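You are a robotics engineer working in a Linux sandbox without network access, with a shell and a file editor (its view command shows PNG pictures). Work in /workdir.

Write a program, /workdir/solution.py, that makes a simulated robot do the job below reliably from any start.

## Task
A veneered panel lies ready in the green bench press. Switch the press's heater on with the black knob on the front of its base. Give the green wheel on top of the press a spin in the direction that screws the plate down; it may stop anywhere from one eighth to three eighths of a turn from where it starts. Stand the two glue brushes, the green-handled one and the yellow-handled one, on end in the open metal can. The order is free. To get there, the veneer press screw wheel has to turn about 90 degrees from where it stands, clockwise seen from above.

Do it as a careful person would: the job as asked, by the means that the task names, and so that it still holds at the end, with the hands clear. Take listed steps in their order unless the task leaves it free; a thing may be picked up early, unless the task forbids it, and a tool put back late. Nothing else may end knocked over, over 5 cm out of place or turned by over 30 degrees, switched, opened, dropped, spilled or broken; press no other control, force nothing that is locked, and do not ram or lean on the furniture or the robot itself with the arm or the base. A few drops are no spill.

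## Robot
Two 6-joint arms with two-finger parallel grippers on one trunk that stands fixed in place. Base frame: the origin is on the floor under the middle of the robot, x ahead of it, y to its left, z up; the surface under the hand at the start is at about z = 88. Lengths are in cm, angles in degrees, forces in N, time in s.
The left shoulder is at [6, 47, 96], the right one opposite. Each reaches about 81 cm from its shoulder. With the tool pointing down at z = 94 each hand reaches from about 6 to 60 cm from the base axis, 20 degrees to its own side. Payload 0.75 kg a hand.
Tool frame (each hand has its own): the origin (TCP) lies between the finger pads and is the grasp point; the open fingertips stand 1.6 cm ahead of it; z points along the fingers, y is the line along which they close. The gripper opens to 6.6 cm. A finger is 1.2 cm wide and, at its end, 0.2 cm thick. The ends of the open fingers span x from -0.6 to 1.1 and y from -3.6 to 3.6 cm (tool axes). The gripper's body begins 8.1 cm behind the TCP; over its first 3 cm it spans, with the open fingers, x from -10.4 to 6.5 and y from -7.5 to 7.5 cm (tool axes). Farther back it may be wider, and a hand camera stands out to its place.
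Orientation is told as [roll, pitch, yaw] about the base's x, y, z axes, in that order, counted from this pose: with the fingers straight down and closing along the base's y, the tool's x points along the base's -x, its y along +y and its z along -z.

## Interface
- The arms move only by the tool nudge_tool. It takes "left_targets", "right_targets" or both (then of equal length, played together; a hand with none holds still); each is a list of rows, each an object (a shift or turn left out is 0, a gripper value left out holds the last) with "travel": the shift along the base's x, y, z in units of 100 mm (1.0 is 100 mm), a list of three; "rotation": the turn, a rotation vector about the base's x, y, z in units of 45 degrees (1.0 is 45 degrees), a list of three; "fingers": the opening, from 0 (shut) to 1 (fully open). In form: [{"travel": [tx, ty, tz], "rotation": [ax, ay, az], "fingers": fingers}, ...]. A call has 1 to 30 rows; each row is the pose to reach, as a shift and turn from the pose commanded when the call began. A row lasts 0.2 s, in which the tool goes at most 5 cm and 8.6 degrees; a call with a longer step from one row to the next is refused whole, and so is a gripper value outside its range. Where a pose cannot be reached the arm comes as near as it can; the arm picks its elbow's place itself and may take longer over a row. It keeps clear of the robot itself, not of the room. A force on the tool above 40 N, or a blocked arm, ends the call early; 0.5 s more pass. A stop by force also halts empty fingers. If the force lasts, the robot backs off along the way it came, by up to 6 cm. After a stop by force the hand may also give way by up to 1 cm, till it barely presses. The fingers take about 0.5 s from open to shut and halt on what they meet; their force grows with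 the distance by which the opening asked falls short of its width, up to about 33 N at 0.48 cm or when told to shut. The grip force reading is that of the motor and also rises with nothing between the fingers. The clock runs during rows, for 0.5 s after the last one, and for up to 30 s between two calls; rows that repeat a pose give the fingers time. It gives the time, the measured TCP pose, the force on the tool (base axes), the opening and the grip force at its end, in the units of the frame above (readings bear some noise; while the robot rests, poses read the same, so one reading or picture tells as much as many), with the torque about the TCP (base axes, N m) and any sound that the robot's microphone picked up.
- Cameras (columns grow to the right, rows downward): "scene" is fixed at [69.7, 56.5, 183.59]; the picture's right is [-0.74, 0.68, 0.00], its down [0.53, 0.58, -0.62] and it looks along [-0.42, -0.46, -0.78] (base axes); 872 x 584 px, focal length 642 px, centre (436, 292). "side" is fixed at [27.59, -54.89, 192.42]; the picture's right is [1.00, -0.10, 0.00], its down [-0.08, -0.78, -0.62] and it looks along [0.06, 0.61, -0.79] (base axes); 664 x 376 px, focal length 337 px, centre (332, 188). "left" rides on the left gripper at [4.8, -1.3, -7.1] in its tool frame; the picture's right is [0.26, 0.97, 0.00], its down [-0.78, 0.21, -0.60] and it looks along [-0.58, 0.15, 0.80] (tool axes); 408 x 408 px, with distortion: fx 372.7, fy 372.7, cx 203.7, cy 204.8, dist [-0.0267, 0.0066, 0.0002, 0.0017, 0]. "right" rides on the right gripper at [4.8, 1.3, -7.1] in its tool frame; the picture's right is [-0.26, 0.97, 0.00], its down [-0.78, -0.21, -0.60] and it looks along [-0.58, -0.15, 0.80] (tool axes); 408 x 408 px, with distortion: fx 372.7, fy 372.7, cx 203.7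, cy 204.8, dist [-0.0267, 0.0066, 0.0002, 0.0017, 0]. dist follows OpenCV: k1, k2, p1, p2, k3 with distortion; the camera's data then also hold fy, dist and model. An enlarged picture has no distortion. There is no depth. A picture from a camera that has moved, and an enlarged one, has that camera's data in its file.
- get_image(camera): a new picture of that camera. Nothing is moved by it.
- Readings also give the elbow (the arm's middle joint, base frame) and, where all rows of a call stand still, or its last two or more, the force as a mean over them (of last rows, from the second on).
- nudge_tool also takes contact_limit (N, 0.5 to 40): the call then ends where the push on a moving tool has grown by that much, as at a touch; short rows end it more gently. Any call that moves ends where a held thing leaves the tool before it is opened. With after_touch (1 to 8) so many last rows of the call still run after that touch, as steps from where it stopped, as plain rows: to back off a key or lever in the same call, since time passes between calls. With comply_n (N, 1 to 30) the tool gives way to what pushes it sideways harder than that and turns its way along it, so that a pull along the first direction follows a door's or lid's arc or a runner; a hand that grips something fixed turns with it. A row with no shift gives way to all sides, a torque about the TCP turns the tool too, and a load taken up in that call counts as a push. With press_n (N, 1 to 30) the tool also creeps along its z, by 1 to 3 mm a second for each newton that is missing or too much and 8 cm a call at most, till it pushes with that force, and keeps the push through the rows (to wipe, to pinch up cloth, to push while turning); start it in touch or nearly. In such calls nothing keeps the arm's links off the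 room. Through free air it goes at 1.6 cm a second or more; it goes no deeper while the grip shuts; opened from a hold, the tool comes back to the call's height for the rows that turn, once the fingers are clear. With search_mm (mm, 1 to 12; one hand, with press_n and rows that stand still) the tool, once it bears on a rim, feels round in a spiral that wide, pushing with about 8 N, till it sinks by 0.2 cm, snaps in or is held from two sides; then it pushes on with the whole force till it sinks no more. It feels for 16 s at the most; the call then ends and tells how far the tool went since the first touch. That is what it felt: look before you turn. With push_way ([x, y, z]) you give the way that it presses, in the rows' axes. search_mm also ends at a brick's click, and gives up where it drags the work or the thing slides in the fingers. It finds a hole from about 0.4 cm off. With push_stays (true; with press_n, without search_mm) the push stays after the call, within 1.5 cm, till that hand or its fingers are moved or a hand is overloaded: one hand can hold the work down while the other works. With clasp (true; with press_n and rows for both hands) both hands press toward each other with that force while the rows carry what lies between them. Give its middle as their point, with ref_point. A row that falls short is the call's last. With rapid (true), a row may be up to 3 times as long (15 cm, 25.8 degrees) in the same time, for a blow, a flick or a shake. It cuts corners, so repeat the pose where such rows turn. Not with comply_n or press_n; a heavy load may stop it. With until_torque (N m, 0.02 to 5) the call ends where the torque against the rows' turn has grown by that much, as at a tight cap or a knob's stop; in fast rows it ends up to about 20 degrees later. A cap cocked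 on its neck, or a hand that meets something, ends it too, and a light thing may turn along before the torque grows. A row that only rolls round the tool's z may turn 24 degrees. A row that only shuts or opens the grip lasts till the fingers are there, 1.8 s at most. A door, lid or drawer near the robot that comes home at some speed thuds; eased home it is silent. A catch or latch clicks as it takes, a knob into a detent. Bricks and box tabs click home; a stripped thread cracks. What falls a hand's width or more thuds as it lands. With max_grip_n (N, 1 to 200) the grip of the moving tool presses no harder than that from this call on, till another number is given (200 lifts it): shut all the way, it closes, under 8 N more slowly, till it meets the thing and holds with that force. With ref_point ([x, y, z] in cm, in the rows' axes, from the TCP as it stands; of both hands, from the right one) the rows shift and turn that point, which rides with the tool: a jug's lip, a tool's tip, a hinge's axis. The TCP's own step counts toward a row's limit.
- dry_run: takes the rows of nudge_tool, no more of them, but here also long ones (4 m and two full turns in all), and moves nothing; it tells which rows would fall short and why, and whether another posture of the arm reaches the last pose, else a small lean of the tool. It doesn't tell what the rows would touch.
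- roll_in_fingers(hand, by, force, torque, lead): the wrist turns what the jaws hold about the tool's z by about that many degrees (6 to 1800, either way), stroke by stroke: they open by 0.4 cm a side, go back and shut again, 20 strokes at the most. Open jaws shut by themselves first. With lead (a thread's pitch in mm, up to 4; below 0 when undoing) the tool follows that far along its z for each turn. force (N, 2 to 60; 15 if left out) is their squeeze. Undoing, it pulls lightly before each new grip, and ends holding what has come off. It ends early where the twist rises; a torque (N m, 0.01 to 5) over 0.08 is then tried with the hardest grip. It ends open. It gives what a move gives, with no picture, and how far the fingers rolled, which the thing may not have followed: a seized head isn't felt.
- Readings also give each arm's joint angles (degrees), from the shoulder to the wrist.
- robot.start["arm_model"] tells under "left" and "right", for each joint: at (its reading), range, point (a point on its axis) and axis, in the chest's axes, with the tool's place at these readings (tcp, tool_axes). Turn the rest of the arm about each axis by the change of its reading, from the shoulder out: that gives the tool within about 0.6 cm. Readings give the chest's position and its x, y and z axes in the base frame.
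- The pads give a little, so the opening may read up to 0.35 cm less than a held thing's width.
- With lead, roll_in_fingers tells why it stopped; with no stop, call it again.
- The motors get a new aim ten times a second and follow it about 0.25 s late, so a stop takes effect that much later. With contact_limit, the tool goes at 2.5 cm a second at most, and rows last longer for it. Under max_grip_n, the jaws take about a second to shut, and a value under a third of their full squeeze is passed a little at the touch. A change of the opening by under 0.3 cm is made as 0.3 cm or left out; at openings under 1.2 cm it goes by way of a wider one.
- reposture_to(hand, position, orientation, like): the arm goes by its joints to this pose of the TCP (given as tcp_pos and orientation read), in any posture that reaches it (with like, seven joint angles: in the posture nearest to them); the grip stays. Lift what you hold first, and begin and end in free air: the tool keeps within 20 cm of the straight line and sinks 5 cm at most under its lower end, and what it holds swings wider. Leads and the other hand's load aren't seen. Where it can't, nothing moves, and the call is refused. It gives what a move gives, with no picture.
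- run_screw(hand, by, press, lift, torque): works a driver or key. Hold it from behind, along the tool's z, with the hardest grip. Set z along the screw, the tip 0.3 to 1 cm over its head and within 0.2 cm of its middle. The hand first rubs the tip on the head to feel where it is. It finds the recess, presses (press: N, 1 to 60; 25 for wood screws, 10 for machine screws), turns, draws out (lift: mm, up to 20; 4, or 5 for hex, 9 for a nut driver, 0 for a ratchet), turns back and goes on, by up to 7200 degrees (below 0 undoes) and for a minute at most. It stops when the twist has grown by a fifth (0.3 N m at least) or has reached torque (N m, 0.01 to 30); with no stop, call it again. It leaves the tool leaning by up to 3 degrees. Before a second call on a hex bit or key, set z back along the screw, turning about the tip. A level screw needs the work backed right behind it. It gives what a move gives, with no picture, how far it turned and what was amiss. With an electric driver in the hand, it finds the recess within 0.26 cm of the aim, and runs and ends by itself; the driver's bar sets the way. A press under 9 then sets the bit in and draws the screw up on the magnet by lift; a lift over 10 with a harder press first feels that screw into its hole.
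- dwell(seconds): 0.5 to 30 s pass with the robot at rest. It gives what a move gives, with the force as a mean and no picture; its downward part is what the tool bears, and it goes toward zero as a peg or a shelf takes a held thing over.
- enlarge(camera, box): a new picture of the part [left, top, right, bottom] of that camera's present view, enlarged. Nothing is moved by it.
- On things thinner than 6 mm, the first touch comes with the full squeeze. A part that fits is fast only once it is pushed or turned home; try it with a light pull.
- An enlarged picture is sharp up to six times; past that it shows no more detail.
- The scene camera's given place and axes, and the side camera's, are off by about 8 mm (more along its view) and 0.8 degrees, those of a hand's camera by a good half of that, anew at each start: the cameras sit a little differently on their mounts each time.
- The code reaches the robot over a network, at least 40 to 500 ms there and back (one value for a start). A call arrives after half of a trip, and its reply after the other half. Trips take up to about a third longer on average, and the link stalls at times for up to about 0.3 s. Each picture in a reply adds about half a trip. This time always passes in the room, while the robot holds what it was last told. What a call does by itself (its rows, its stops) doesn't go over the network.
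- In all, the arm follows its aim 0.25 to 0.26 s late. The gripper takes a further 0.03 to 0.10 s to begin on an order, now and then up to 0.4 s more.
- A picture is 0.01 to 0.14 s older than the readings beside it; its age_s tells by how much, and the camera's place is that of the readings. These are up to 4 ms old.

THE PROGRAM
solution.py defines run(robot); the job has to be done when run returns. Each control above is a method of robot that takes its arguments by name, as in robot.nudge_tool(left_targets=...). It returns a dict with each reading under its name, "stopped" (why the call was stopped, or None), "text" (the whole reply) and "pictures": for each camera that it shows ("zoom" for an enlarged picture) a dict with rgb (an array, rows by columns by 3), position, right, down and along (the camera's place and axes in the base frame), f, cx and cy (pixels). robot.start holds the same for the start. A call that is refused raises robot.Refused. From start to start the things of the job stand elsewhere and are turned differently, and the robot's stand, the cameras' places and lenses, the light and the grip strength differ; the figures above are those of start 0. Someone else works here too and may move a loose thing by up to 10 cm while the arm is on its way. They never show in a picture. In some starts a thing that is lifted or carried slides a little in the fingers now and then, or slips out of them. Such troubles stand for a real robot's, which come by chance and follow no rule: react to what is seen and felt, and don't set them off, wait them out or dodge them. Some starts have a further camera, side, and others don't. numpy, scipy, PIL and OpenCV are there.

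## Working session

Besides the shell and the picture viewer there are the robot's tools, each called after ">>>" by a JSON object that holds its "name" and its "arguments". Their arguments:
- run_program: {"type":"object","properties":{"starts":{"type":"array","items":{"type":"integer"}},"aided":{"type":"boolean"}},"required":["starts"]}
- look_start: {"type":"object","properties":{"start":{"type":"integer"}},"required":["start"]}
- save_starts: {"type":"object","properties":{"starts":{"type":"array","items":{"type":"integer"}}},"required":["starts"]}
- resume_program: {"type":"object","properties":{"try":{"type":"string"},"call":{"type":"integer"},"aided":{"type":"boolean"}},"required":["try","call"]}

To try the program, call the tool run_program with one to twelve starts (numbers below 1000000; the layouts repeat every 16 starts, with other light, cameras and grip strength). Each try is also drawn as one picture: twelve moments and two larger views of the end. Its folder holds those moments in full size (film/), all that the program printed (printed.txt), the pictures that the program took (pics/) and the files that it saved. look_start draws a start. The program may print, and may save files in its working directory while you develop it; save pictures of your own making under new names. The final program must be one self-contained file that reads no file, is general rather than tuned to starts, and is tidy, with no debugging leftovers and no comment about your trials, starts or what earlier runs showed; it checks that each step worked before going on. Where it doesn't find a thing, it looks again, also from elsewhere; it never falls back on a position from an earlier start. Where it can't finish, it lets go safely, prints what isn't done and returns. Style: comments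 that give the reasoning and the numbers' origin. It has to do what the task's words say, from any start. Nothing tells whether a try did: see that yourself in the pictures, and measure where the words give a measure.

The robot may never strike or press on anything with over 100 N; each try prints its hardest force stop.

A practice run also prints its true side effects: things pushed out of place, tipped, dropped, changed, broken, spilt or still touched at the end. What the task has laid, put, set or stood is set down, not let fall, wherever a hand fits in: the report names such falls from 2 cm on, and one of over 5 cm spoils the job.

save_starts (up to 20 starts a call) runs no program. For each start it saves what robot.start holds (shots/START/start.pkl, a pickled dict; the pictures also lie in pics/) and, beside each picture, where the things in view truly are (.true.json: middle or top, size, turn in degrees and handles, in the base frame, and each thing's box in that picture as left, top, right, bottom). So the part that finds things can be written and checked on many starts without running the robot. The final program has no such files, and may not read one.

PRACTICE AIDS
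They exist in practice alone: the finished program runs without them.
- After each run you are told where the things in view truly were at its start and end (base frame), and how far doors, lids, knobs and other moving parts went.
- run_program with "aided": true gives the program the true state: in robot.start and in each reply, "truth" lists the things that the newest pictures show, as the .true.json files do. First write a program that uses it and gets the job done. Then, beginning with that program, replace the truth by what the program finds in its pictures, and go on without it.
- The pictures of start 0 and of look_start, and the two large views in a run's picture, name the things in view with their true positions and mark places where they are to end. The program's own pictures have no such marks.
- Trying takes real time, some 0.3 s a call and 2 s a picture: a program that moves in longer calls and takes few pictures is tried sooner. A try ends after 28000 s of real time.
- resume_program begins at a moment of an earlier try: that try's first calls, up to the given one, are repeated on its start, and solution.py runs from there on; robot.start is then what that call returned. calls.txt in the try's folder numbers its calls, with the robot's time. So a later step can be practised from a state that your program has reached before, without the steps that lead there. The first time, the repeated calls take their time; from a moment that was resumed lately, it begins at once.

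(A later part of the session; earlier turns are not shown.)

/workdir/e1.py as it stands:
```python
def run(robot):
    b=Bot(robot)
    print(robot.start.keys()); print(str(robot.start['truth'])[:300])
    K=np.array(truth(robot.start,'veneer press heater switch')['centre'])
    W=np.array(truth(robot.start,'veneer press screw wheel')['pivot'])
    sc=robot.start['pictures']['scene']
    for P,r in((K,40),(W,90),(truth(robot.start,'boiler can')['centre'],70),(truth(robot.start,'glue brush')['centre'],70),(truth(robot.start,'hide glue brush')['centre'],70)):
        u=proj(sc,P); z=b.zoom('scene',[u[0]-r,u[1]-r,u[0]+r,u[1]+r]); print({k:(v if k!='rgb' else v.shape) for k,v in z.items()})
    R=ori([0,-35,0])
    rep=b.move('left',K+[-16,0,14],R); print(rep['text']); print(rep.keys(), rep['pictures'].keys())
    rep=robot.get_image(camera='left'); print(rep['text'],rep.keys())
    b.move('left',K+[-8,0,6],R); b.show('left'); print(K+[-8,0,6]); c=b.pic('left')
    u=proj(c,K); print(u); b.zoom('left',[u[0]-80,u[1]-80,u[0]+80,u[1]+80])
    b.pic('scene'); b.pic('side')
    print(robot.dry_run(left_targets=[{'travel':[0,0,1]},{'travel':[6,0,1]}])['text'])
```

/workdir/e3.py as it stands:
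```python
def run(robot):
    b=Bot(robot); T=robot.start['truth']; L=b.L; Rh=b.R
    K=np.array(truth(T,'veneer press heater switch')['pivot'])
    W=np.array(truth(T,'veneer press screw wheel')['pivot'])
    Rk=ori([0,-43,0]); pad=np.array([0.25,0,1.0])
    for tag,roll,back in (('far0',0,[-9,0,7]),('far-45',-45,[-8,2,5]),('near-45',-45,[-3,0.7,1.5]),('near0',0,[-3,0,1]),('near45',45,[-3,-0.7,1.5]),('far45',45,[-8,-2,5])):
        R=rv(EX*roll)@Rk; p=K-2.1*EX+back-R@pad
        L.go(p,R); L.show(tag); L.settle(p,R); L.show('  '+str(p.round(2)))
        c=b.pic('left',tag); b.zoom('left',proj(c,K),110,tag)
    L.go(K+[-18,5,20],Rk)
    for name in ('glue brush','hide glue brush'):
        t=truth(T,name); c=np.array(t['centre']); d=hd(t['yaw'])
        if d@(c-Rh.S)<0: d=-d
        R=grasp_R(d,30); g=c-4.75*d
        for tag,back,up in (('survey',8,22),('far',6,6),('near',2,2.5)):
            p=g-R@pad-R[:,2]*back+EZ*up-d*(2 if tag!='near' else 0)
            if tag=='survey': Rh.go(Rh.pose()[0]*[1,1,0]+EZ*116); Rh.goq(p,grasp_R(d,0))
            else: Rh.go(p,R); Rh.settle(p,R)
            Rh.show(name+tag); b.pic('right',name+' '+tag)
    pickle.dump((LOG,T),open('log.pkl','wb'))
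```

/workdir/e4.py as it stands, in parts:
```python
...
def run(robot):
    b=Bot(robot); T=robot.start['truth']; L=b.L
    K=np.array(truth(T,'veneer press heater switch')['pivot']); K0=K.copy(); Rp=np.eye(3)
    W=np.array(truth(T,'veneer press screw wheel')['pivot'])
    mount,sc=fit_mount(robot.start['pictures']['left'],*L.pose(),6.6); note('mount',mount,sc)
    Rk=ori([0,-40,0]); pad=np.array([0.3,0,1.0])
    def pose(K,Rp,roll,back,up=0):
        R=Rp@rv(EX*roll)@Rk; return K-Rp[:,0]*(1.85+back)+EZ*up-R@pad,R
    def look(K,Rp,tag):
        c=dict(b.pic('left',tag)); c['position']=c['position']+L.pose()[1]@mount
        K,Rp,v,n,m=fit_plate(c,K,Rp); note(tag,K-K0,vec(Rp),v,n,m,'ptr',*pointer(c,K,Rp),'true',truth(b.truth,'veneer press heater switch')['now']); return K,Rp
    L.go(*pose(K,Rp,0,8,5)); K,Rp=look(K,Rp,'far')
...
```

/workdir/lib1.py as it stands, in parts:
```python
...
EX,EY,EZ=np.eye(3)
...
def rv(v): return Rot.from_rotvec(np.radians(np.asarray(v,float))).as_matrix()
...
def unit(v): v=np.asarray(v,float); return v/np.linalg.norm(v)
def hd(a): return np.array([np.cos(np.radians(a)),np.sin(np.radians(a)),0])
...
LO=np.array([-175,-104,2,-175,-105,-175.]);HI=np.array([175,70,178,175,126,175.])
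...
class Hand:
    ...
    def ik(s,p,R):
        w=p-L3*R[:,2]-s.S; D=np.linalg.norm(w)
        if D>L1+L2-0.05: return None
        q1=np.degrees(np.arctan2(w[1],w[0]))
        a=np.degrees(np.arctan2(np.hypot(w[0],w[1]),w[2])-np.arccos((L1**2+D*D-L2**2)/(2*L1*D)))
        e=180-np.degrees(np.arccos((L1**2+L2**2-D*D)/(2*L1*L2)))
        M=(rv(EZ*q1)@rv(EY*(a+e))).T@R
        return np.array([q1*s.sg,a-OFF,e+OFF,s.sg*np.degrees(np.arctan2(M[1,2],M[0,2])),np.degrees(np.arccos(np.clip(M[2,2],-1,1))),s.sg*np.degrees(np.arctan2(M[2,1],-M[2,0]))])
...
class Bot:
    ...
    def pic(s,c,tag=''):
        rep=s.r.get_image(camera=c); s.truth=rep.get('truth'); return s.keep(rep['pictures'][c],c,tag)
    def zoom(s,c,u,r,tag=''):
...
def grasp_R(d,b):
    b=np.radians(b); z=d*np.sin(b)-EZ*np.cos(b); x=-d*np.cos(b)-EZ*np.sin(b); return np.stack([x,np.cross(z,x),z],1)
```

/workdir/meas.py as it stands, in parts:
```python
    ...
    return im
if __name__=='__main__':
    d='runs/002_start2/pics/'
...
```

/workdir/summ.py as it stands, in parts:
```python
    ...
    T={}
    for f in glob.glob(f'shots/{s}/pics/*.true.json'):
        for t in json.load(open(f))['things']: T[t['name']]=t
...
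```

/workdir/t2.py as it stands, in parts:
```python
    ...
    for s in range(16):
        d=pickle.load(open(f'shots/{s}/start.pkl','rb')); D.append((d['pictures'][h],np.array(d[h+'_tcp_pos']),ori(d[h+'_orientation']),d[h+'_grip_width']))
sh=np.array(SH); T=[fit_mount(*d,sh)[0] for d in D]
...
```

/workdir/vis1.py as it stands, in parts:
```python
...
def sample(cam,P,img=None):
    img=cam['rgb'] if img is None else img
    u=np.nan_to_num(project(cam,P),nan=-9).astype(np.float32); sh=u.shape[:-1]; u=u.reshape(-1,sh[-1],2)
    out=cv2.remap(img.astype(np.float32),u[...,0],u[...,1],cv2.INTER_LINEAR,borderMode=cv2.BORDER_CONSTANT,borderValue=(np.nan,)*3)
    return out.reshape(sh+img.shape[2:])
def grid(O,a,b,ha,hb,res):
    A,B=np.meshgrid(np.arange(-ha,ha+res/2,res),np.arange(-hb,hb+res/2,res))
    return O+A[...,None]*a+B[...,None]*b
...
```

View /workdir/my/t.png

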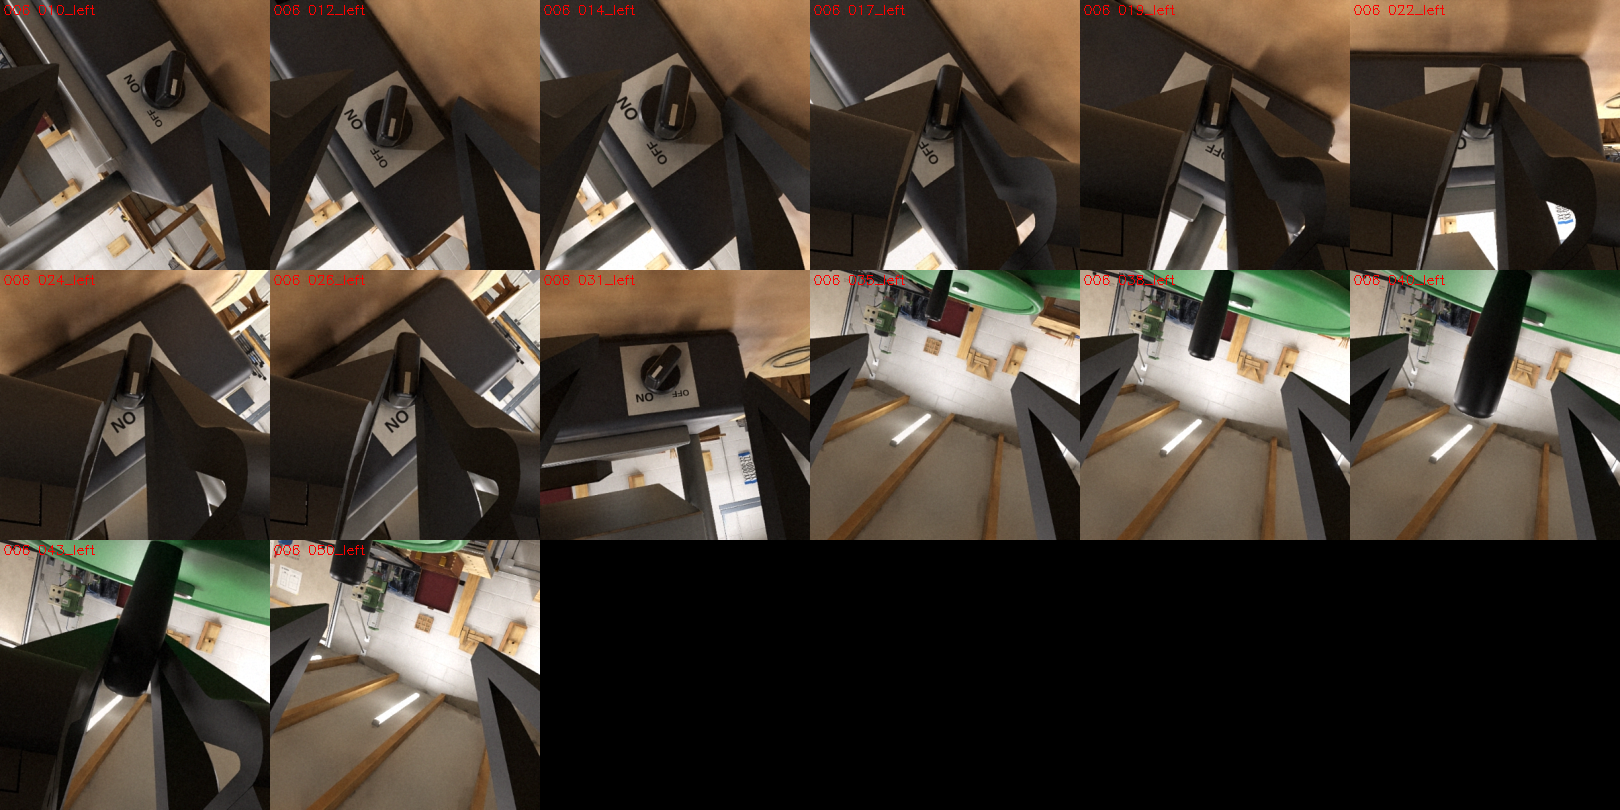

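>>> {"name": "save_starts", "arguments": {"starts": [16,17,18,19,20,21,22,23,24,25,26,27,28,29,30,31,35,47,51,63]}}

```text
shots/16: start.pkl, pics/000_scene.true.json, pics/000_right.true.json, pics/000_left.true.json, pics/000_side.true.json
shots/17: start.pkl, pics/000_scene.true.json, pics/000_right.true.json, pics/000_left.true.json, pics/000_side.true.json
shots/18: start.pkl, pics/000_scene.true.json, pics/000_right.true.json, pics/000_left.true.json, pics/000_side.true.json
shots/19: start.pkl, pics/000_scene.true.json, pics/000_right.true.json, pics/000_left.true.json, pics/000_side.true.json
shots/20: start.pkl, pics/000_scene.true.json, pics/000_right.true.json, pics/000_left.true.json, pics/000_side.true.json
shots/21: start.pkl, pics/000_scene.true.json, pics/000_right.true.json, pics/000_left.true.json, pics/000_side.true.json
shots/22: start.pkl, pics/000_scene.true.json, pics/000_right.true.json, pics/000_left.true.json, pics/000_side.true.json
shots/23: start.pkl, pics/000_scene.true.json, pics/000_right.true.json, pics/000_left.true.json, pics/000_side.true.json
shots/24: start.pkl, pics/000_scene.true.json, pics/000_right.true.json, pics/000_left.true.json, pics/000_side.true.json
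shots/25: start.pkl, pics/000_scene.true.json, pics/000_right.true.json, pics/000_left.true.json, pics/000_side.true.json
shots/26: start.pkl, pics/000_scene.true.json, pics/000_right.true.json, pics/000_left.true.json, pics/000_side.true.json
shots/27: start.pkl, pics/000_scene.true.json, pics/000_right.true.json, pics/000_left.true.json, pics/000_side.true.json
shots/28: start.pkl, pics/000_scene.true.json, pics/000_right.true.json, pics/000_left.true.json, pics/000_side.true.json
shots/29: start.pkl, pics/000_scene.true.json, pics/000_right.true.json, pics/000_left.true.json, pics/000_side.true.json
shots/30: start.pkl, pics/000_scene.true.json, pics/000_right.true.json, pics/000_left.true.json, pics/000_side.true.json
shots/31: start.pkl, pics/000_scene.true.json, pics/000_right.true.json, pics/000_left.true.json, pics/000_side.true.json
shots/35: start.pkl, pics/000_scene.true.json, pics/000_right.true.json, pics/000_left.true.json, pics/000_side.true.json
shots/47: start.pkl, pics/000_scene.true.json, pics/000_right.true.json, pics/000_left.true.json, pics/000_side.true.json
shots/51: start.pkl, pics/000_scene.true.json, pics/000_right.true.json, pics/000_left.true.json, pics/000_side.true.json
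shots/63: start.pkl, pics/000_scene.true.json, pics/000_right.true.json, pics/000_left.true.json, pics/000_side.true.json
```

```bash
cd /workdir; cat > vis3.py <<'E'
BENCH=88.
def greenness(rgb):
    r,g,b=np.moveaxis(rgb.astype(np.float32),-1,0); return np.clip((g-np.maximum(r,b))/(g+25)/0.25,0,1)
def yellowness(rgb):
    r,g,b=np.moveaxis(rgb.astype(np.float32),-1,0); return np.clip((np.minimum(r,g)-b-abs(r-g))/(np.maximum(r,g)+25)/0.4,0,1)
def greyness(rgb):
    r,g,b=np.moveaxis(rgb.astype(np.float32),-1,0); return np.clip(1-(np.maximum(r,g)-b)/(np.maximum(r,g)+10)/0.25,0,1)
def ring(r,n=48): a=np.arange(n)*2*np.pi/n; return np.stack([r*np.cos(a),r*np.sin(a),0*a],-1)
def best_circle(cam,c,reach,img,r_in,r_out,gain,steps=(0.4,0.1)):
    for st in steps:
        G=grid(c,EX,EY,reach[0],reach[1],st); pts=G.reshape(-1,1,3); S=[]
        for i in range(0,len(pts),20000):
            d=sample(cam,pts[i:i+20000]+ring(r_out),img)-sample(cam,pts[i:i+20000]+ring(r_in),img)
            S.append(np.tanh(np.nan_to_num(d)*gain).mean(1))
        S=np.concatenate(S); c=pts[S.argmax(),0]; reach=(st*1.5,)*2
    return c,S.max()
def find_wheel(cam):
    return best_circle(cam,np.array([62,15,122.5]),(25,35),greenness(cam['rgb']),10.4,11.9,-2,(0.7,0.15))
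def handle_angle(cam,W):
    a=np.arange(0,360,2.); P=W+(7.2*np.stack([np.cos(np.radians(a)),np.sin(np.radians(a)),0*a],-1))[:,None]+np.linspace(1,5.5,10)[:,None]*EZ
    g=np.log(cam['rgb'][...,1]+15.); v=np.nan_to_num(sample(cam,P,g),nan=9).mean(1); d=np.median(v)-v
    w=np.clip(d-0.6*d.max(),0,None)*(abs((a-a[d.argmax()]+180)%360-180)<25); z=(w*np.exp(1j*np.radians(a))).sum()
    return np.degrees(np.angle(z)),d.max()
def find_can(cam,c=(45,-12,99.),reach=(25,35)):
    g=np.log(cam['rgb'].mean(2)+25.).astype(np.float32)
    return best_circle(cam,np.array(c,float),reach,g,5.3,5.95,4,(0.3,0.08))
def find_brush(cam,colour,c=(46,-22),reach=(28,36),res=0.25):
    G=grid(np.array([c[0],c[1],BENCH+0.8]),EX,EY,reach[0],reach[1],res)
    M=np.nan_to_num(sample(cam,G,colour(cam['rgb']))); n=int(8/res); Y,X=np.mgrid[-n:n+1,-n:n+1]*res; best=(-1,)
    for a in np.radians(np.arange(0,180,3)):
        u,v=X*np.cos(a)+Y*np.sin(a),Y*np.cos(a)-X*np.sin(a)
        def band(o):
            k=(np.clip((6.5-abs(u))/res+.5,0,1)*np.clip((0.5-abs(v-o))/res+.5,0,1)).astype(np.float32); return cv2.filter2D(M,-1,k/k.sum(),borderType=cv2.BORDER_CONSTANT)
        S=band(0)-np.maximum(band(1.8),band(-1.8)); _,v_,_,(i,j)=cv2.minMaxLoc(S)
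        if v_>best[0]: best=(v_,G[j,i],a)
    v,P,a=best; d=np.array([np.cos(a),np.sin(a),0])
    t=np.linspace(6.9,9.1,8)[:,None]; Q=P+0.4*EZ
    gy=[np.nanmean(np.r_[sample(cam,Q+s*t*d,greyness(cam['rgb'])),0]) for s in (1,-1)]
    if gy[1]>gy[0]: d=-d
    return P+3.25*d,d,v,max(gy),min(gy)
E
cat > t3.py <<'E'
exec(open('lib1.py').read()); exec(open('vis1.py').read());exec(open('vis3.py').read())
import json,glob,sys,time
def load(s):
    d=pickle.load(open(f'shots/{s}/start.pkl','rb')); T={}
    for f in glob.glob(f'shots/{s}/pics/*.true.json'):
        for t in json.load(open(f))['things']: T[t['name']]=t
    return d,T
if __name__=='__main__':
  f=lambda v:'(%4.1f %4.1f)'%tuple(v[:2])
  for s in sorted(map(int,(x.split('/')[1] for x in glob.glob('shots/*')))):
    d,T=load(s)
    for cn in ('scene','side'):
        if cn not in d['pictures']: print(s,'no side'); continue
        c=d['pictures'][cn]; W,v=find_wheel(c); a,av=handle_angle(c,W); C,cv=find_can(c)
        o='%2d %s W%s %.2f h%3d %.1f C%s %.2f'%(s,cn[:2],f(W-T['veneer press screw wheel']['pivot']),v,a%360,av,f(C-T['boiler can']['centre']),cv)
        for n,col in (('glue brush',greenness),('hide glue brush',yellowness)):
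            P,dd,v,g1,g0=find_brush(c,col); o+=' B%s %4d %.2f %.1f/%.1f'%(f(P-T[n]['centre']),(np.degrees(np.arctan2(dd[1],dd[0]))-T[n]['yaw'])%360-180,v,g1,g0)
        print(o.replace('  ',' '))
E
time python3 t3.py
```

```text
 0 sc W(-0.6 1.1) 0.74 h175 1.4 C(-0.6 2.0) 1.00 B(-0.6 2.5)  0 0.99 0.8/0.0 B(-0.9 3.1)  -1 0.72 0.8/0.0
 0 si W( 0.6 -0.7) 0.77 h179 1.2 C( 0.5 -0.8) 0.98 B( 0.7 -1.0)  0 0.98 0.6/0.0 B( 0.3 -0.9)  -1 0.78 0.7/0.0
 1 sc W( 1.2 1.3) 0.66 h174 1.2 C( 1.8 1.4) 0.95 B( 1.8 1.9)  -1 0.97 0.8/0.0 B( 1.9 2.0)  -1 0.66 0.9/0.0
 1 si W(-0.2 -0.7) 0.75 h180 1.2 C( 0.2 -1.0) 0.93 B( 0.6 -1.0)  1 0.94 0.6/0.0 B( 0.5 -0.9)  2 0.68 0.6/0.0
 2 sc W( 1.2 2.4) 0.71 h182 1.1 C( 0.8 0.6) 0.94 B( 1.1 0.2)  0 0.99 0.7/0.0 B( 1.1 0.3)  -1 0.68 0.7/0.0
 2 si W( 0.2 -0.7) 0.79 h176 1.5 C(-0.1 -0.6) 1.00 B(22.2 -4.2) 132 0.44 0.0/0.0 B(-0.1 -0.9)  -1 0.45 0.5/0.0
 3 sc W(-0.4 0.4) 0.67 h167 1.6 C(-0.0 0.6) 1.00 B( 2.4 1.4) -175 0.65 0.1/0.0 B( 3.6 -0.8) 162 0.33 0.0/0.0
 3 si W( 0.3 0.1) 0.86 h166 1.3 C( 0.5 -0.5) 0.99 B( 0.3 -0.4)  -1 0.98 0.7/0.0 B( 0.5 -0.2)  0 0.75 0.7/0.0
 4 sc W( 1.1 0.9) 0.83 h188 1.3 C( 0.5 0.5) 0.96 B( 0.2 0.0)  0 0.99 0.8/0.0 B( 0.0 0.4)  0 0.79 0.7/0.0
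 4 si W(-0.3 -0.4) 0.80 h173 1.5 C(-0.8 -0.6) 1.00 B(-1.0 -0.8)  0 0.91 0.9/0.1 B(-1.0 -0.9)  0 0.48 0.9/0.2
 5 sc W(-0.4 -0.4) 0.64 h180 1.1 C( 0.0 -0.1) 0.97 B(-0.1 -0.1)  1 0.97 0.2/0.0 B(-0.1 -2.8) 180 0.59 0.4/0.0
 5 si W( 0.3 0.5) 0.84 h175 1.3 C( 0.3 0.4) 0.86 B( 0.4 0.9)  1 0.95 0.8/0.0 B( 0.5 0.7)  0 0.75 0.8/0.0
 6 sc W(-0.2 -2.3) 0.59 h183 1.4 C(-0.1 -1.3) 0.97 B(-0.5 -1.2)  0 0.98 0.7/0.0 B(-0.4 -1.1)  -1 0.84 0.7/0.0
 6 si W(-0.1 -1.4) 0.66 h178 1.4 C(-0.4 -1.8) 1.00 B(21.9 36.5) -81 0.45 0.9/0.9 B(-0.4 -1.6)  -1 0.65 0.9/0.3
 7 sc W(-2.0 4.2) 0.81 h179 1.3 C(-3.1 1.9) 0.93 B(-2.5 1.2)  0 1.00 0.9/0.0 B(-2.5 1.0)  1 0.73 0.9/0.0
 7 si W(-0.2 -0.4) 0.66 h179 1.3 C(-0.9 -0.7) 0.90 B(-0.8 -0.5)  0 0.96 0.8/0.0 B(-0.7 -0.9)  -2 0.65 0.7/0.0
 8 sc W(-0.2 -2.4) 0.67 h180 1.2 C( 0.2 -2.1) 0.96 B( 0.2 -2.1)  0 0.97 0.7/0.0 B( 0.1 -1.9)  0 0.89 0.8/0.0
 8 si W( 0.1 0.7) 0.63 h179 1.3 C( 0.3 0.2) 0.85 B(-2.0 0.4)  -3 0.15 0.2/0.0 B( 0.6 0.4)  0 0.61 0.5/0.0
 9 sc W(-0.9 -0.4) 0.77 h170 1.4 C(-1.3 0.1) 1.00 B(-1.2 -0.4)  -2 0.93 0.9/0.1 B(-1.8 0.2)  0 0.77 0.9/0.0
 9 si W(-0.3 2.0) 0.78 h182 1.2 C(-0.6 0.9) 0.96 B(-0.6 0.9)  1 0.99 0.8/0.0 B(-0.5 0.7)  0 0.80 0.9/0.8
10 sc W(-0.0 1.3) 0.76 h176 1.1 C(-0.7 0.3) 0.97 B(-0.7 0.0)  -1 1.00 0.9/0.0 B(-0.7 0.0)  -1 0.91 0.9/0.0
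10 si W(-0.6 0.2) 0.74 h176 1.5 C(-0.8 -0.3) 1.00 B( 8.9 7.6)  56 0.49 0.3/0.1 B(-0.9 -0.5)  -1 0.65 0.9/0.0
11 sc W( 0.3 -1.8) 0.74 h177 1.4 C(-0.2 -1.4) 0.98 B( 0.1 -1.5)  1 0.97 0.9/0.0 B( 0.1 -1.6)  -3 0.45 0.9/0.1
11 si W( 1.5 -0.5) 0.78 h188 1.2 C( 1.8 -0.5) 0.98 B( 2.1 -0.5)  1 0.95 0.6/0.0 B( 1.6 -0.2)  0 0.38 0.7/0.1
12 sc W(-0.8 -0.4) 0.84 h187 1.3 C(-0.8 0.0) 0.99 B(-0.8 -0.1)  -1 0.98 0.6/0.0 B(-1.0 0.1)  0 0.77 0.5/0.1
12 si W(-0.4 1.3) 0.80 h172 1.5 C(-0.5 1.6) 1.00 B(-0.5 1.9)  -1 0.90 0.8/0.0 B( 4.3 4.9)  57 0.15 0.0/0.0
13 sc W( 0.4 -1.1) 0.79 h188 1.3 C( 0.5 -1.2) 0.98 B( 0.5 -1.3)  0 0.98 0.4/0.0 B( 0.4 -1.3)  -1 0.76 0.6/0.0
13 si W( 0.2 -0.5) 0.78 h172 1.5 C( 0.4 -0.8) 0.99 B(28.9 -2.6)  93 0.77 0.0/0.0 B( 0.6 -1.8)  -1 0.68 0.7/0.0
14 sc W( 0.4 1.8) 0.81 h183 1.4 C(-0.5 1.8) 0.92 B(-0.8 1.5)  -2 1.00 0.8/0.0 B(-0.6 1.2)  0 0.84 0.8/0.0
14 si W(-0.5 -0.3) 0.80 h173 1.4 C(-0.6 -0.2) 0.98 B(-1.1 -0.0)  -2 0.97 0.8/0.0 B(-1.1 -0.3)  0 0.67 0.9/0.0
15 sc W(-0.1 -0.9) 0.73 h173 1.6 C(-0.7 -1.7) 0.98 B(21.7 -5.9)  62 0.38 0.1/0.0 B(-0.6 -2.3)  1 0.77 0.6/0.0
15 si W(-1.2 0.5) 0.84 h181 1.2 C(-1.1 -0.2) 0.98 B(-3.6 1.1) 158 0.08 0.0/0.0 B(-0.6 -0.1)  1 0.79 0.5/0.0
16 sc W(-1.1 0.0) 0.67 h179 1.3 C(-1.6 0.1) 0.99 B(-1.8 -0.0)  0 1.00 0.8/0.0 B(-1.7 0.4)  -1 0.76 0.8/0.0
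16 si W(-0.3 -0.3) 0.77 h184 1.3 C(-0.2 -0.4) 0.97 B(-0.1 -0.5)  0 0.97 0.8/0.0 B( 0.1 -0.1)  -1 0.81 0.8/0.0
17 sc W(-0.2 -0.3) 0.81 h172 1.5 C(-0.3 -0.9) 0.98 B(-0.2 -1.0)  1 0.98 0.9/0.0 B(-0.0 -1.4)  2 0.67 0.9/0.0
17 si W(-0.5 -1.3) 0.64 h176 1.3 C(-0.1 -1.5) 0.96 B( 0.0 -1.3)  -1 0.95 0.7/0.0 B( 0.2 -1.8)  -1 0.72 0.5/0.0
18 sc W( 0.2 -1.3) 0.83 h180 1.1 C( 0.3 -0.8) 1.00 B(-4.3 1.8) 177 0.84 0.8/0.4 B( 0.1 -0.7)  -1 0.70 0.7/0.0
18 si W( 0.2 0.0) 0.76 h186 1.3 C( 0.3 -0.5) 0.90 B( 0.4 -0.8)  0 0.98 0.9/0.0 B( 0.4 -0.7)  -1 0.74 0.8/0.0
19 sc W( 0.2 -1.4) 0.77 h186 1.3 C( 0.2 -0.8) 0.99 B( 0.0 -0.9)  -1 0.99 0.5/0.0 B( 0.0 -0.9)  0 0.79 0.4/0.0
19 si W( 0.0 0.0) 0.81 h174 1.6 C( 0.0 -0.4) 1.00 B( 0.3 -0.1)  2 0.88 0.7/0.0 B(-0.2 -0.3)  2 0.46 0.5/0.0
20 sc W( 0.2 0.1) 0.77 h187 1.4 C( 0.3 -0.1) 0.81 B( 0.2 0.2)  0 0.96 0.9/0.0 B( 0.5 0.4)  0 0.52 0.9/0.2
20 si W(-1.2 -0.3) 0.83 h175 1.4 C(-1.9 -0.5) 0.93 B(-2.0 -0.5)  0 0.89 0.9/0.0 B(-1.7 -0.6)  0 0.47 0.8/0.2
21 sc W( 0.3 -3.2) 0.53 h184 1.4 C( 0.8 -2.3) 0.94 B( 0.6 -2.3)  1 0.97 0.7/0.0 B( 0.5 -2.1)  0 0.77 0.8/0.0
21 si W(-0.1 -0.4) 0.72 h175 1.2 C(-0.1 -0.2) 0.79 B(-0.1 0.3)  -2 0.93 0.9/0.0 B(-0.3 -0.1)  0 0.68 0.8/0.1
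22 sc W(-1.6 -1.2) 0.73 h185 1.3 C(-1.2 -0.7) 0.94 B(-1.0 -0.5)  0 0.97 0.9/0.0 B(-2.7 0.2) 179 0.63 0.9/0.0
22 si W(-0.6 0.9) 0.61 h178 1.4 C(-0.5 1.1) 0.99 B(22.6 8.7) -83 0.84 0.0/0.0 B(-0.6 1.5)  2 0.70 0.9/0.0
23 sc W( 0.4 -1.3) 0.79 h180 1.2 C( 0.7 -0.4) 0.99 B( 0.2 -0.2)  0 0.98 0.8/0.0 B( 0.5 -0.1)  -2 0.71 0.6/0.0
23 si W(-0.5 -1.1) 0.73 h177 1.3 C(-0.9 -0.6) 0.99 B(-1.0 -0.5)  0 0.94 0.8/0.0 B(-0.7 -0.6)  -2 0.44 0.8/0.0
24 sc W(-1.4 0.5) 0.72 h187 1.3 C(-1.1 1.0) 0.91 B(-1.0 1.1)  0 0.98 0.7/0.0 B(-1.1 1.1)  0 0.91 0.7/0.0
24 si W( 0.4 -0.8) 0.80 h174 1.4 C(-0.6 -1.0) 0.99 B(-4.0 -1.3) -177 0.42 0.9/0.3 B(-0.6 -1.6)  0 0.81 0.8/0.0
25 sc W(-1.2 -1.0) 0.68 h176 1.3 C(-1.3 -0.7) 0.99 B(-1.4 -0.9)  -2 0.91 0.9/0.0 B(-1.8 -0.6)  0 0.82 0.9/0.0
25 si W(-0.7 -0.7) 0.87 h192 1.2 C(-0.1 -0.5) 0.98 B(-0.3 -0.1)  1 0.96 0.6/0.0 B(-0.3 -0.1)  0 0.74 0.8/0.0
26 sc W(-1.9 1.8) 0.50 h177 1.4 C(-0.4 1.8) 0.93 B(-0.1 2.0)  2 0.88 0.9/0.0 B( 0.3 2.4)  2 0.75 0.9/0.0
26 si W( 0.4 0.6) 0.81 h184 1.4 C( 0.1 0.0) 0.94 B( 0.3 0.0)  -1 0.98 0.9/0.0 B( 0.1 0.0)  -1 0.76 0.9/0.0
27 sc W(-0.1 0.2) 0.74 h171 1.4 C( 0.1 0.1) 0.98 B( 0.6 0.0)  1 0.95 0.9/0.0 B( 0.1 0.3)  0 0.63 0.9/0.1
27 si W(-0.1 2.6) 0.82 h192 1.2 C(-0.1 1.3) 1.00 B( 0.1 1.3)  1 0.97 0.9/0.0 B(-0.2 1.1)  0 0.78 0.8/0.0
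28 sc W(-0.4 -0.7) 0.76 h173 1.4 C(-0.6 -0.6) 1.00 B(-0.8 -1.3)  -1 0.98 0.7/0.0 B(-0.8 -1.0)  3 0.45 0.7/0.0
28 si W(-1.1 -0.4) 0.72 h180 1.0 C(-0.6 -0.6) 0.90 B(-0.4 -4.0) 179 0.74 0.6/0.1 B(-0.5 -0.4)  0 0.74 0.5/0.0
29 sc W(-1.7 3.5) 0.39 h188 1.5 C(-0.8 2.9) 1.00 B(28.4 -7.5) -93 0.60 0.0/0.0 B(-1.6 4.4)  -1 0.58 0.7/0.0
29 si W(-0.2 0.4) 0.76 h182 1.3 C(-0.1 0.6) 0.96 B( 0.0 0.4)  0 0.95 0.8/0.0 B(-0.1 0.4)  -1 0.79 0.9/0.0
30 sc W(-1.9 0.3) 0.52 h175 1.2 C(-1.9 0.4) 0.81 B(-2.1 1.1)  0 0.98 0.9/0.0 B(-2.4 1.2)  0 0.78 0.9/0.0
30 si W(-0.5 0.9) 0.77 h180 1.3 C(-0.9 0.8) 0.95 B(-1.1 0.7)  -2 0.97 0.7/0.0 B(-1.1 0.7)  0 0.76 0.7/0.0
31 sc W( 1.6 0.1) 0.64 h178 1.3 C( 1.0 0.0) 0.88 B( 1.0 0.4)  -1 0.94 0.3/0.0 B( 1.3 0.3)  -2 0.68 0.4/0.0
31 si W(-0.7 -0.3) 0.74 h185 1.3 C(-0.7 -0.9) 0.91 B(-0.8 -1.1)  -1 0.95 0.5/0.1 B(-0.6 -1.1)  1 0.73 0.3/0.0
35 sc W( 0.4 0.4) 0.46 h172 1.5 C( 0.8 0.5) 1.00 B( 0.8 0.8)  -1 0.96 0.8/0.1 B( 0.8 1.3)  0 0.45 0.9/0.2
35 si W( 0.0 1.1) 0.86 h188 1.3 C( 0.0 0.4) 1.00 B(-0.2 0.1)  -1 0.98 0.8/0.0 B( 0.0 0.1)  0 0.67 0.9/0.0
47 sc W( 0.9 -2.7) 0.55 h174 1.3 C( 1.0 -2.2) 1.00 B( 1.0 -2.1)  -1 0.99 0.9/0.0 B( 1.1 -2.2)  -2 0.76 0.9/0.0
47 si W( 0.4 0.7) 0.62 h167 1.6 C( 1.4 1.5) 0.98 B(27.0 -25.8) -121 0.33 0.1/0.0 B( 1.3 2.3)  -5 0.43 0.7/0.1
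51 sc W( 0.6 0.4) 0.80 h172 1.5 C( 0.7 0.6) 1.00 B( 0.8 0.8)  -1 0.99 0.8/0.0 B( 1.0 0.6)  0 0.67 0.9/0.0
51 si W(-0.5 -1.7) 0.85 h193 1.3 C(-0.0 -1.7) 1.00 B(-0.2 -1.7)  -1 0.98 0.8/0.0 B(-0.2 -1.4)  0 0.81 0.8/0.0
63 sc W(-1.8 2.5) 0.83 h189 1.3 C(-2.8 1.5) 0.72 B(-9.2 -0.9) 179 1.00 0.3/0.3 B(-2.7 1.1)  -2 0.88 0.2/0.0
63 si W(-0.3 -0.7) 0.78 h172 1.5 C(-0.2 -0.9) 1.00 B(-5.6 -2.4)  2 0.47 0.7/0.7 B( 0.1 -0.9)  -2 0.64 0.5/0.0
real	1m0.074s
user	0m57.832s
sys	0m2.801s
```

```bash
cd /workdir; cat > plan1.py <<'E'
PAD=np.array([0.3,0,1.0]); CAN_R,CAN_H,CAN_FLOOR=6.0,11.0,0.5
def box(xs,ys,zs): return np.array([(x,y,z) for x in xs for y in ys for z in zs],float)
def gripper_points(w):
    f=[(x,s*(w/2+t),z) for s in (1,-1) for z,x0,x1,t in ((1.6,-.2,.85,.15),(-.5,-.9,1.3,.95),(-2.5,-1.5,1.9,1.8),(-5,-2.4,2.7,2.6)) for x in (x0,x1)]
    body=np.r_[box((-1.8,2),np.linspace(-7.5,7.5,7),(-8.1,-10.8)),box((4.8,6.5),(0,2.5),(-7,-9)),box((-10.4,),(-2.2,2.2),(-9.5,)),box((-11.8,),(-2.2,2.2),(-12,)),box((-7,),(-2.2,2.2),(-11.3,-14)),box((-4,3),(-3.5,3.5),(-14,-18,-22))]
    return np.array(f),body
def cyl(P,c,r,top,bottom=-1e3):
    a=np.hypot(P[:,0]-c[0],P[:,1]-c[1])-r; b=np.maximum(P[:,2]-top,bottom-P[:,2])
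    return (np.hypot(np.maximum(a,0),np.maximum(b,0))+np.minimum(np.maximum(a,b),0)).min()
def cuboid(P,lo,hi):
    d=np.maximum(lo-P,P-hi); return (np.linalg.norm(np.maximum(d,0),axis=1)+np.minimum(d.max(1),0)).min()
def rod(P,a,b):
    t=np.clip((P-a)@(b-a)/((b-a)@(b-a)),0,1); return np.linalg.norm(P-a-t[:,None]*(b-a),axis=1).min()-0.9
def press_gap(P,W):
    o=W*[1,1,0]
    return min(cuboid(P-o,[-15,-19,0],[15,19,96]),cuboid(P-o,[-13,-15,0],[13,15,105]),cuboid(P-o,[-3.5,-20.5,0],[3.5,20.5,121]),cyl(P,W,11.2,129,120.5))
def posture_cost(h,p,R):
    q=h.ik(p,R)
    if q is None or min((q-LO).min(),(HI-q).min())<6 or q[2]<30 or q[4]<12: return None,np.inf
    return q,max(0,50-q[2])/10+max(0,30-q[4])/8+max(0,q[4]-110)/10+max(0,abs(q[3])-140)/15+max(0,abs(q[5])-155)/10
def foot_dir(tilt): t=np.radians(tilt); return np.array([-np.cos(t),0,np.sin(t)])
def plan_place(h,can,W,tilt,s,standing,best_only=True):
    fingers,body=gripper_points(5); az=np.degrees(np.arctan2(*(can-h.S)[1::-1])); out=[]
    for off in (-75,-60,-45,-32,-20,-10,10,20,32,45,60,75):
        a=hd(az+off); up=rv(np.cross(EZ,a)*90)@grasp_R(a,tilt)@rv(EZ*0)
        t=np.radians(tilt); z=a*np.cos(t)-EZ*np.sin(t); x=a*np.sin(t)+EZ*np.cos(t); up=np.stack([x,np.cross(z,x),z],1)
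        for side,lean,pen in ((90,10,0),(-90,10,0),(45,10,.2),(-45,10,.2),(0,10,.5),(135,12,1.),(-135,12,1.),(180,16,2.)):
            l=hd(az+off+side); R=rv(np.cross(EZ,l)*lean)@up; u=-R@foot_dir(tilt)
            F=can*[1,1,0]+EZ*(BENCH+CAN_FLOOR)+1.2*l; down=F+s*u-R@PAD; hover=down-1.2*l+EZ*(CAN_H+2.5); look=hover-13*a
            Q,C=zip(*[posture_cost(h,p,R) for p in (look,hover,down)])
            if np.isinf(max(C)) or np.abs(np.diff(Q,axis=0)).max()>100: continue
            G=down+np.r_[fingers,body]@R.T; pen+=max(C)+np.abs(np.diff(Q,axis=0)).max()/60
            gap=min(cyl(G,can,CAN_R,BENCH+CAN_H),G[:,2].min()-BENCH-2,press_gap(np.r_[G,G+hover-down],W)-2)
            if gap<0.7: continue
            pen+=max(0,2.5-gap)*1.5
            if standing is not None:
                line=np.linspace(F,F+19.5*u,14); sweep=np.r_[G,G-6*R[:,2],line[5:],np.linspace(F+look-down,F+hover-down,8),line+(hover-down)/2]
                pen+=2*max(0,4-rod(sweep,*standing))
            out.append((pen,off,side,R,F,u,a,l))
    out.sort(key=lambda o:o[0]); return out[0] if out else None
def plan_grasp(h,c,d,can,W,other,place_cost):
    fingers,body=gripper_points(4.4); out=[]
    for sg in (1,-1):
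      for s,ps in ((14.5,0),(16.8,0.8),(12.3,1.5)):
        if s>15 and sg<0: continue
        g=c+sg*d*(9.75-s)
        for tilt,pt in ((30,0),(20,.3),(38,.6),(10,.8),(0,1.5),(-10,2.5)):
          pc=place_cost(tilt,s)
          for lean in (0,10,-10,20,-20,28,-28):
            R=rv(sg*d*lean)@grasp_R(sg*d,tilt); p=g-R@PAD+0.3*EZ
            backs=[p+k*(-R[:,2]+EZ*0.6)/1.55 for k in (0,3,6,10)]
            Q,C=zip(*[posture_cost(h,b,R) for b in (backs[0],backs[-1])])
            if np.isinf(max(C)+pc) or np.abs(Q[0]-Q[1]).max()>100: continue
            G=np.concatenate([b+np.r_[fingers,body]@R.T for b in backs])
            gap=min(cyl(G,can,CAN_R,BENCH+CAN_H),press_gap(G,W)-1.5,(p+body@R.T)[:,2].min()-BENCH-1.0)
            if other is not None: gap=min(gap,rod(G,*other)+1.5)
            if gap<0.5: continue
            out.append((pc+ps+pt+max(C)+(lean/12)**2+2*max(0,2.8-gap),sg,s,tilt,lean,round(gap,1),R,g))
    out.sort(key=lambda o:o[0]); return out[0] if out else None
E
cat > t4.py <<'E'
exec(open('t3.py').read().split("if __name__")[0]); exec(open('plan1.py').read())
import functools
for s in range(16):
    d,T=load(s)
    class R: start=d
    h=Bot(R).R; can=np.array(T['boiler can']['centre']); W=np.array(T['veneer press screw wheel']['pivot'])
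    pp=functools.lru_cache(None)(lambda t,s_: plan_place(h,can,W,t,s_,None))
    pc=lambda t,s_: pp(t,s_)[0] if pp(t,s_) else np.inf
    B=[(np.array(T[n]['centre']),-hd(T[n]['yaw'])) for n in ('glue brush','hide glue brush')]
    o='%2d '%s
    for (c,dd),(c2,d2) in (B,B[::-1]):
        g=plan_grasp(h,c,dd,can,W,(c2-9.75*d2,c2+9.75*d2),pc)
        if g is None: o+=' NONE'; continue
        p=pp(g[3],g[2]); p2=plan_place(h,can,W,g[3],g[2],(p[4],p[4]+19.5*unit(EZ+0.38*p[7])))
        o+=' | cost %.1f end %d s %.1f tilt %d lean %d gap %.1f place %.1f off %d side %d (2nd %.1f %d %d)'%(*g[:6],*p[:3],*p2[:3])
    print(o)
E
time python3 t4.py
```

```text
 0  | cost 0.4 end -1 s 14.5 tilt 30 lean 0 gap 3.1 place 0.4 off 45 side -90 (2nd 2.1 45 90) | cost 0.4 end -1 s 14.5 tilt 30 lean 0 gap 3.7 place 0.4 off 45 side -90 (2nd 2.1 45 90)
 1  | cost 0.5 end -1 s 14.5 tilt 30 lean 0 gap 3.7 place 0.5 off -45 side -90 (2nd 2.4 -20 90) | cost 0.5 end 1 s 14.5 tilt 30 lean 0 gap 3.7 place 0.5 off -45 side -90 (2nd 2.4 -20 90)
 2  | cost 3.4 end -1 s 14.5 tilt 10 lean -10 gap 5.2 place 0.4 off 60 side 90 (2nd 2.2 45 -90) | cost 0.5 end 1 s 14.5 tilt 30 lean 0 gap 3.7 place 0.5 off -45 side -90 (2nd 2.3 -20 90)
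 3  | cost 0.4 end -1 s 14.5 tilt 30 lean 0 gap 3.7 place 0.4 off -45 side 90 (2nd 2.1 -60 -90) | cost 0.4 end -1 s 14.5 tilt 30 lean 0 gap 3.7 place 0.4 off -45 side 90 (2nd 2.1 -60 -90)
 4  | cost 2.8 end 1 s 14.5 tilt 0 lean 0 gap 3.5 place 1.2 off -60 side 45 (2nd 3.4 75 45) | cost 0.7 end -1 s 14.5 tilt 20 lean 0 gap 4.1 place 0.4 off -60 side 90 (2nd 2.1 -60 -90)
 5  | cost 1.9 end 1 s 14.5 tilt 10 lean -10 gap 5.0 place 0.4 off 45 side -90 (2nd 2.1 60 90) | cost 0.4 end 1 s 14.5 tilt 30 lean 0 gap 3.7 place 0.4 off -45 side -90 (2nd 2.2 -20 90)
 6  | cost 4.6 end -1 s 14.5 tilt 38 lean 0 gap 1.0 place 0.4 off -32 side 90 (2nd 2.0 -32 -90) | cost 0.4 end 1 s 14.5 tilt 30 lean 0 gap 3.7 place 0.4 off -45 side 90 (2nd 2.1 -60 -90)
 7  | cost 0.4 end -1 s 14.5 tilt 30 lean 0 gap 3.7 place 0.4 off 32 side -90 (2nd 2.1 45 90) | cost 0.4 end 1 s 14.5 tilt 30 lean 0 gap 3.7 place 0.4 off 32 side -90 (2nd 2.1 45 90)
 8  | cost 3.5 end -1 s 14.5 tilt 10 lean -10 gap 3.5 place 0.3 off -60 side 90 (2nd 2.1 -60 -90) | cost 0.4 end 1 s 14.5 tilt 30 lean 0 gap 3.7 place 0.4 off 60 side -90 (2nd 2.0 60 90)
 9  | cost 0.4 end 1 s 14.5 tilt 30 lean 0 gap 3.7 place 0.4 off -45 side 90 (2nd 2.1 -60 -90) | cost 0.4 end 1 s 14.5 tilt 30 lean 0 gap 3.7 place 0.4 off -45 side 90 (2nd 2.1 -60 -90)
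10  | cost 0.4 end 1 s 14.5 tilt 30 lean 0 gap 3.7 place 0.4 off -32 side 90 (2nd 2.1 -45 -90) | cost 0.4 end -1 s 14.5 tilt 30 lean 0 gap 3.5 place 0.4 off -32 side 90 (2nd 2.1 -45 -90)
11  | cost 0.5 end -1 s 14.5 tilt 30 lean 0 gap 3.7 place 0.5 off -32 side -90 (2nd 2.6 -10 90) | cost 0.5 end 1 s 14.5 tilt 30 lean 0 gap 3.7 place 0.5 off -32 side -90 (2nd 2.6 -10 90)
12  | cost 0.4 end 1 s 14.5 tilt 30 lean 0 gap 3.7 place 0.4 off 60 side -90 (2nd 2.0 60 90) | cost 1.0 end 1 s 14.5 tilt 30 lean 0 gap 2.5 place 0.4 off 60 side -90 (2nd 2.0 60 90)
13  | cost 0.4 end 1 s 14.5 tilt 30 lean 0 gap 3.7 place 0.4 off 32 side -90 (2nd 2.1 45 90) | cost 1.1 end 1 s 14.5 tilt 30 lean -10 gap 3.2 place 0.4 off 32 side -90 (2nd 2.1 45 90)
14  | cost 0.4 end -1 s 14.5 tilt 30 lean 0 gap 3.7 place 0.4 off -45 side -90 (2nd 2.2 -20 90) | cost 0.4 end 1 s 14.5 tilt 30 lean 0 gap 3.7 place 0.4 off -45 side -90 (2nd 2.2 -20 90)
15  | cost 0.3 end 1 s 14.5 tilt 30 lean 0 gap 3.7 place 0.3 off 60 side -90 (2nd 2.0 60 90) | cost 0.7 end -1 s 14.5 tilt 20 lean 0 gap 5.3 place 0.4 off -60 side 90 (2nd 2.1 -60 -90)
real	0m10.680s
user	0m9.877s
sys	0m0.249s
```

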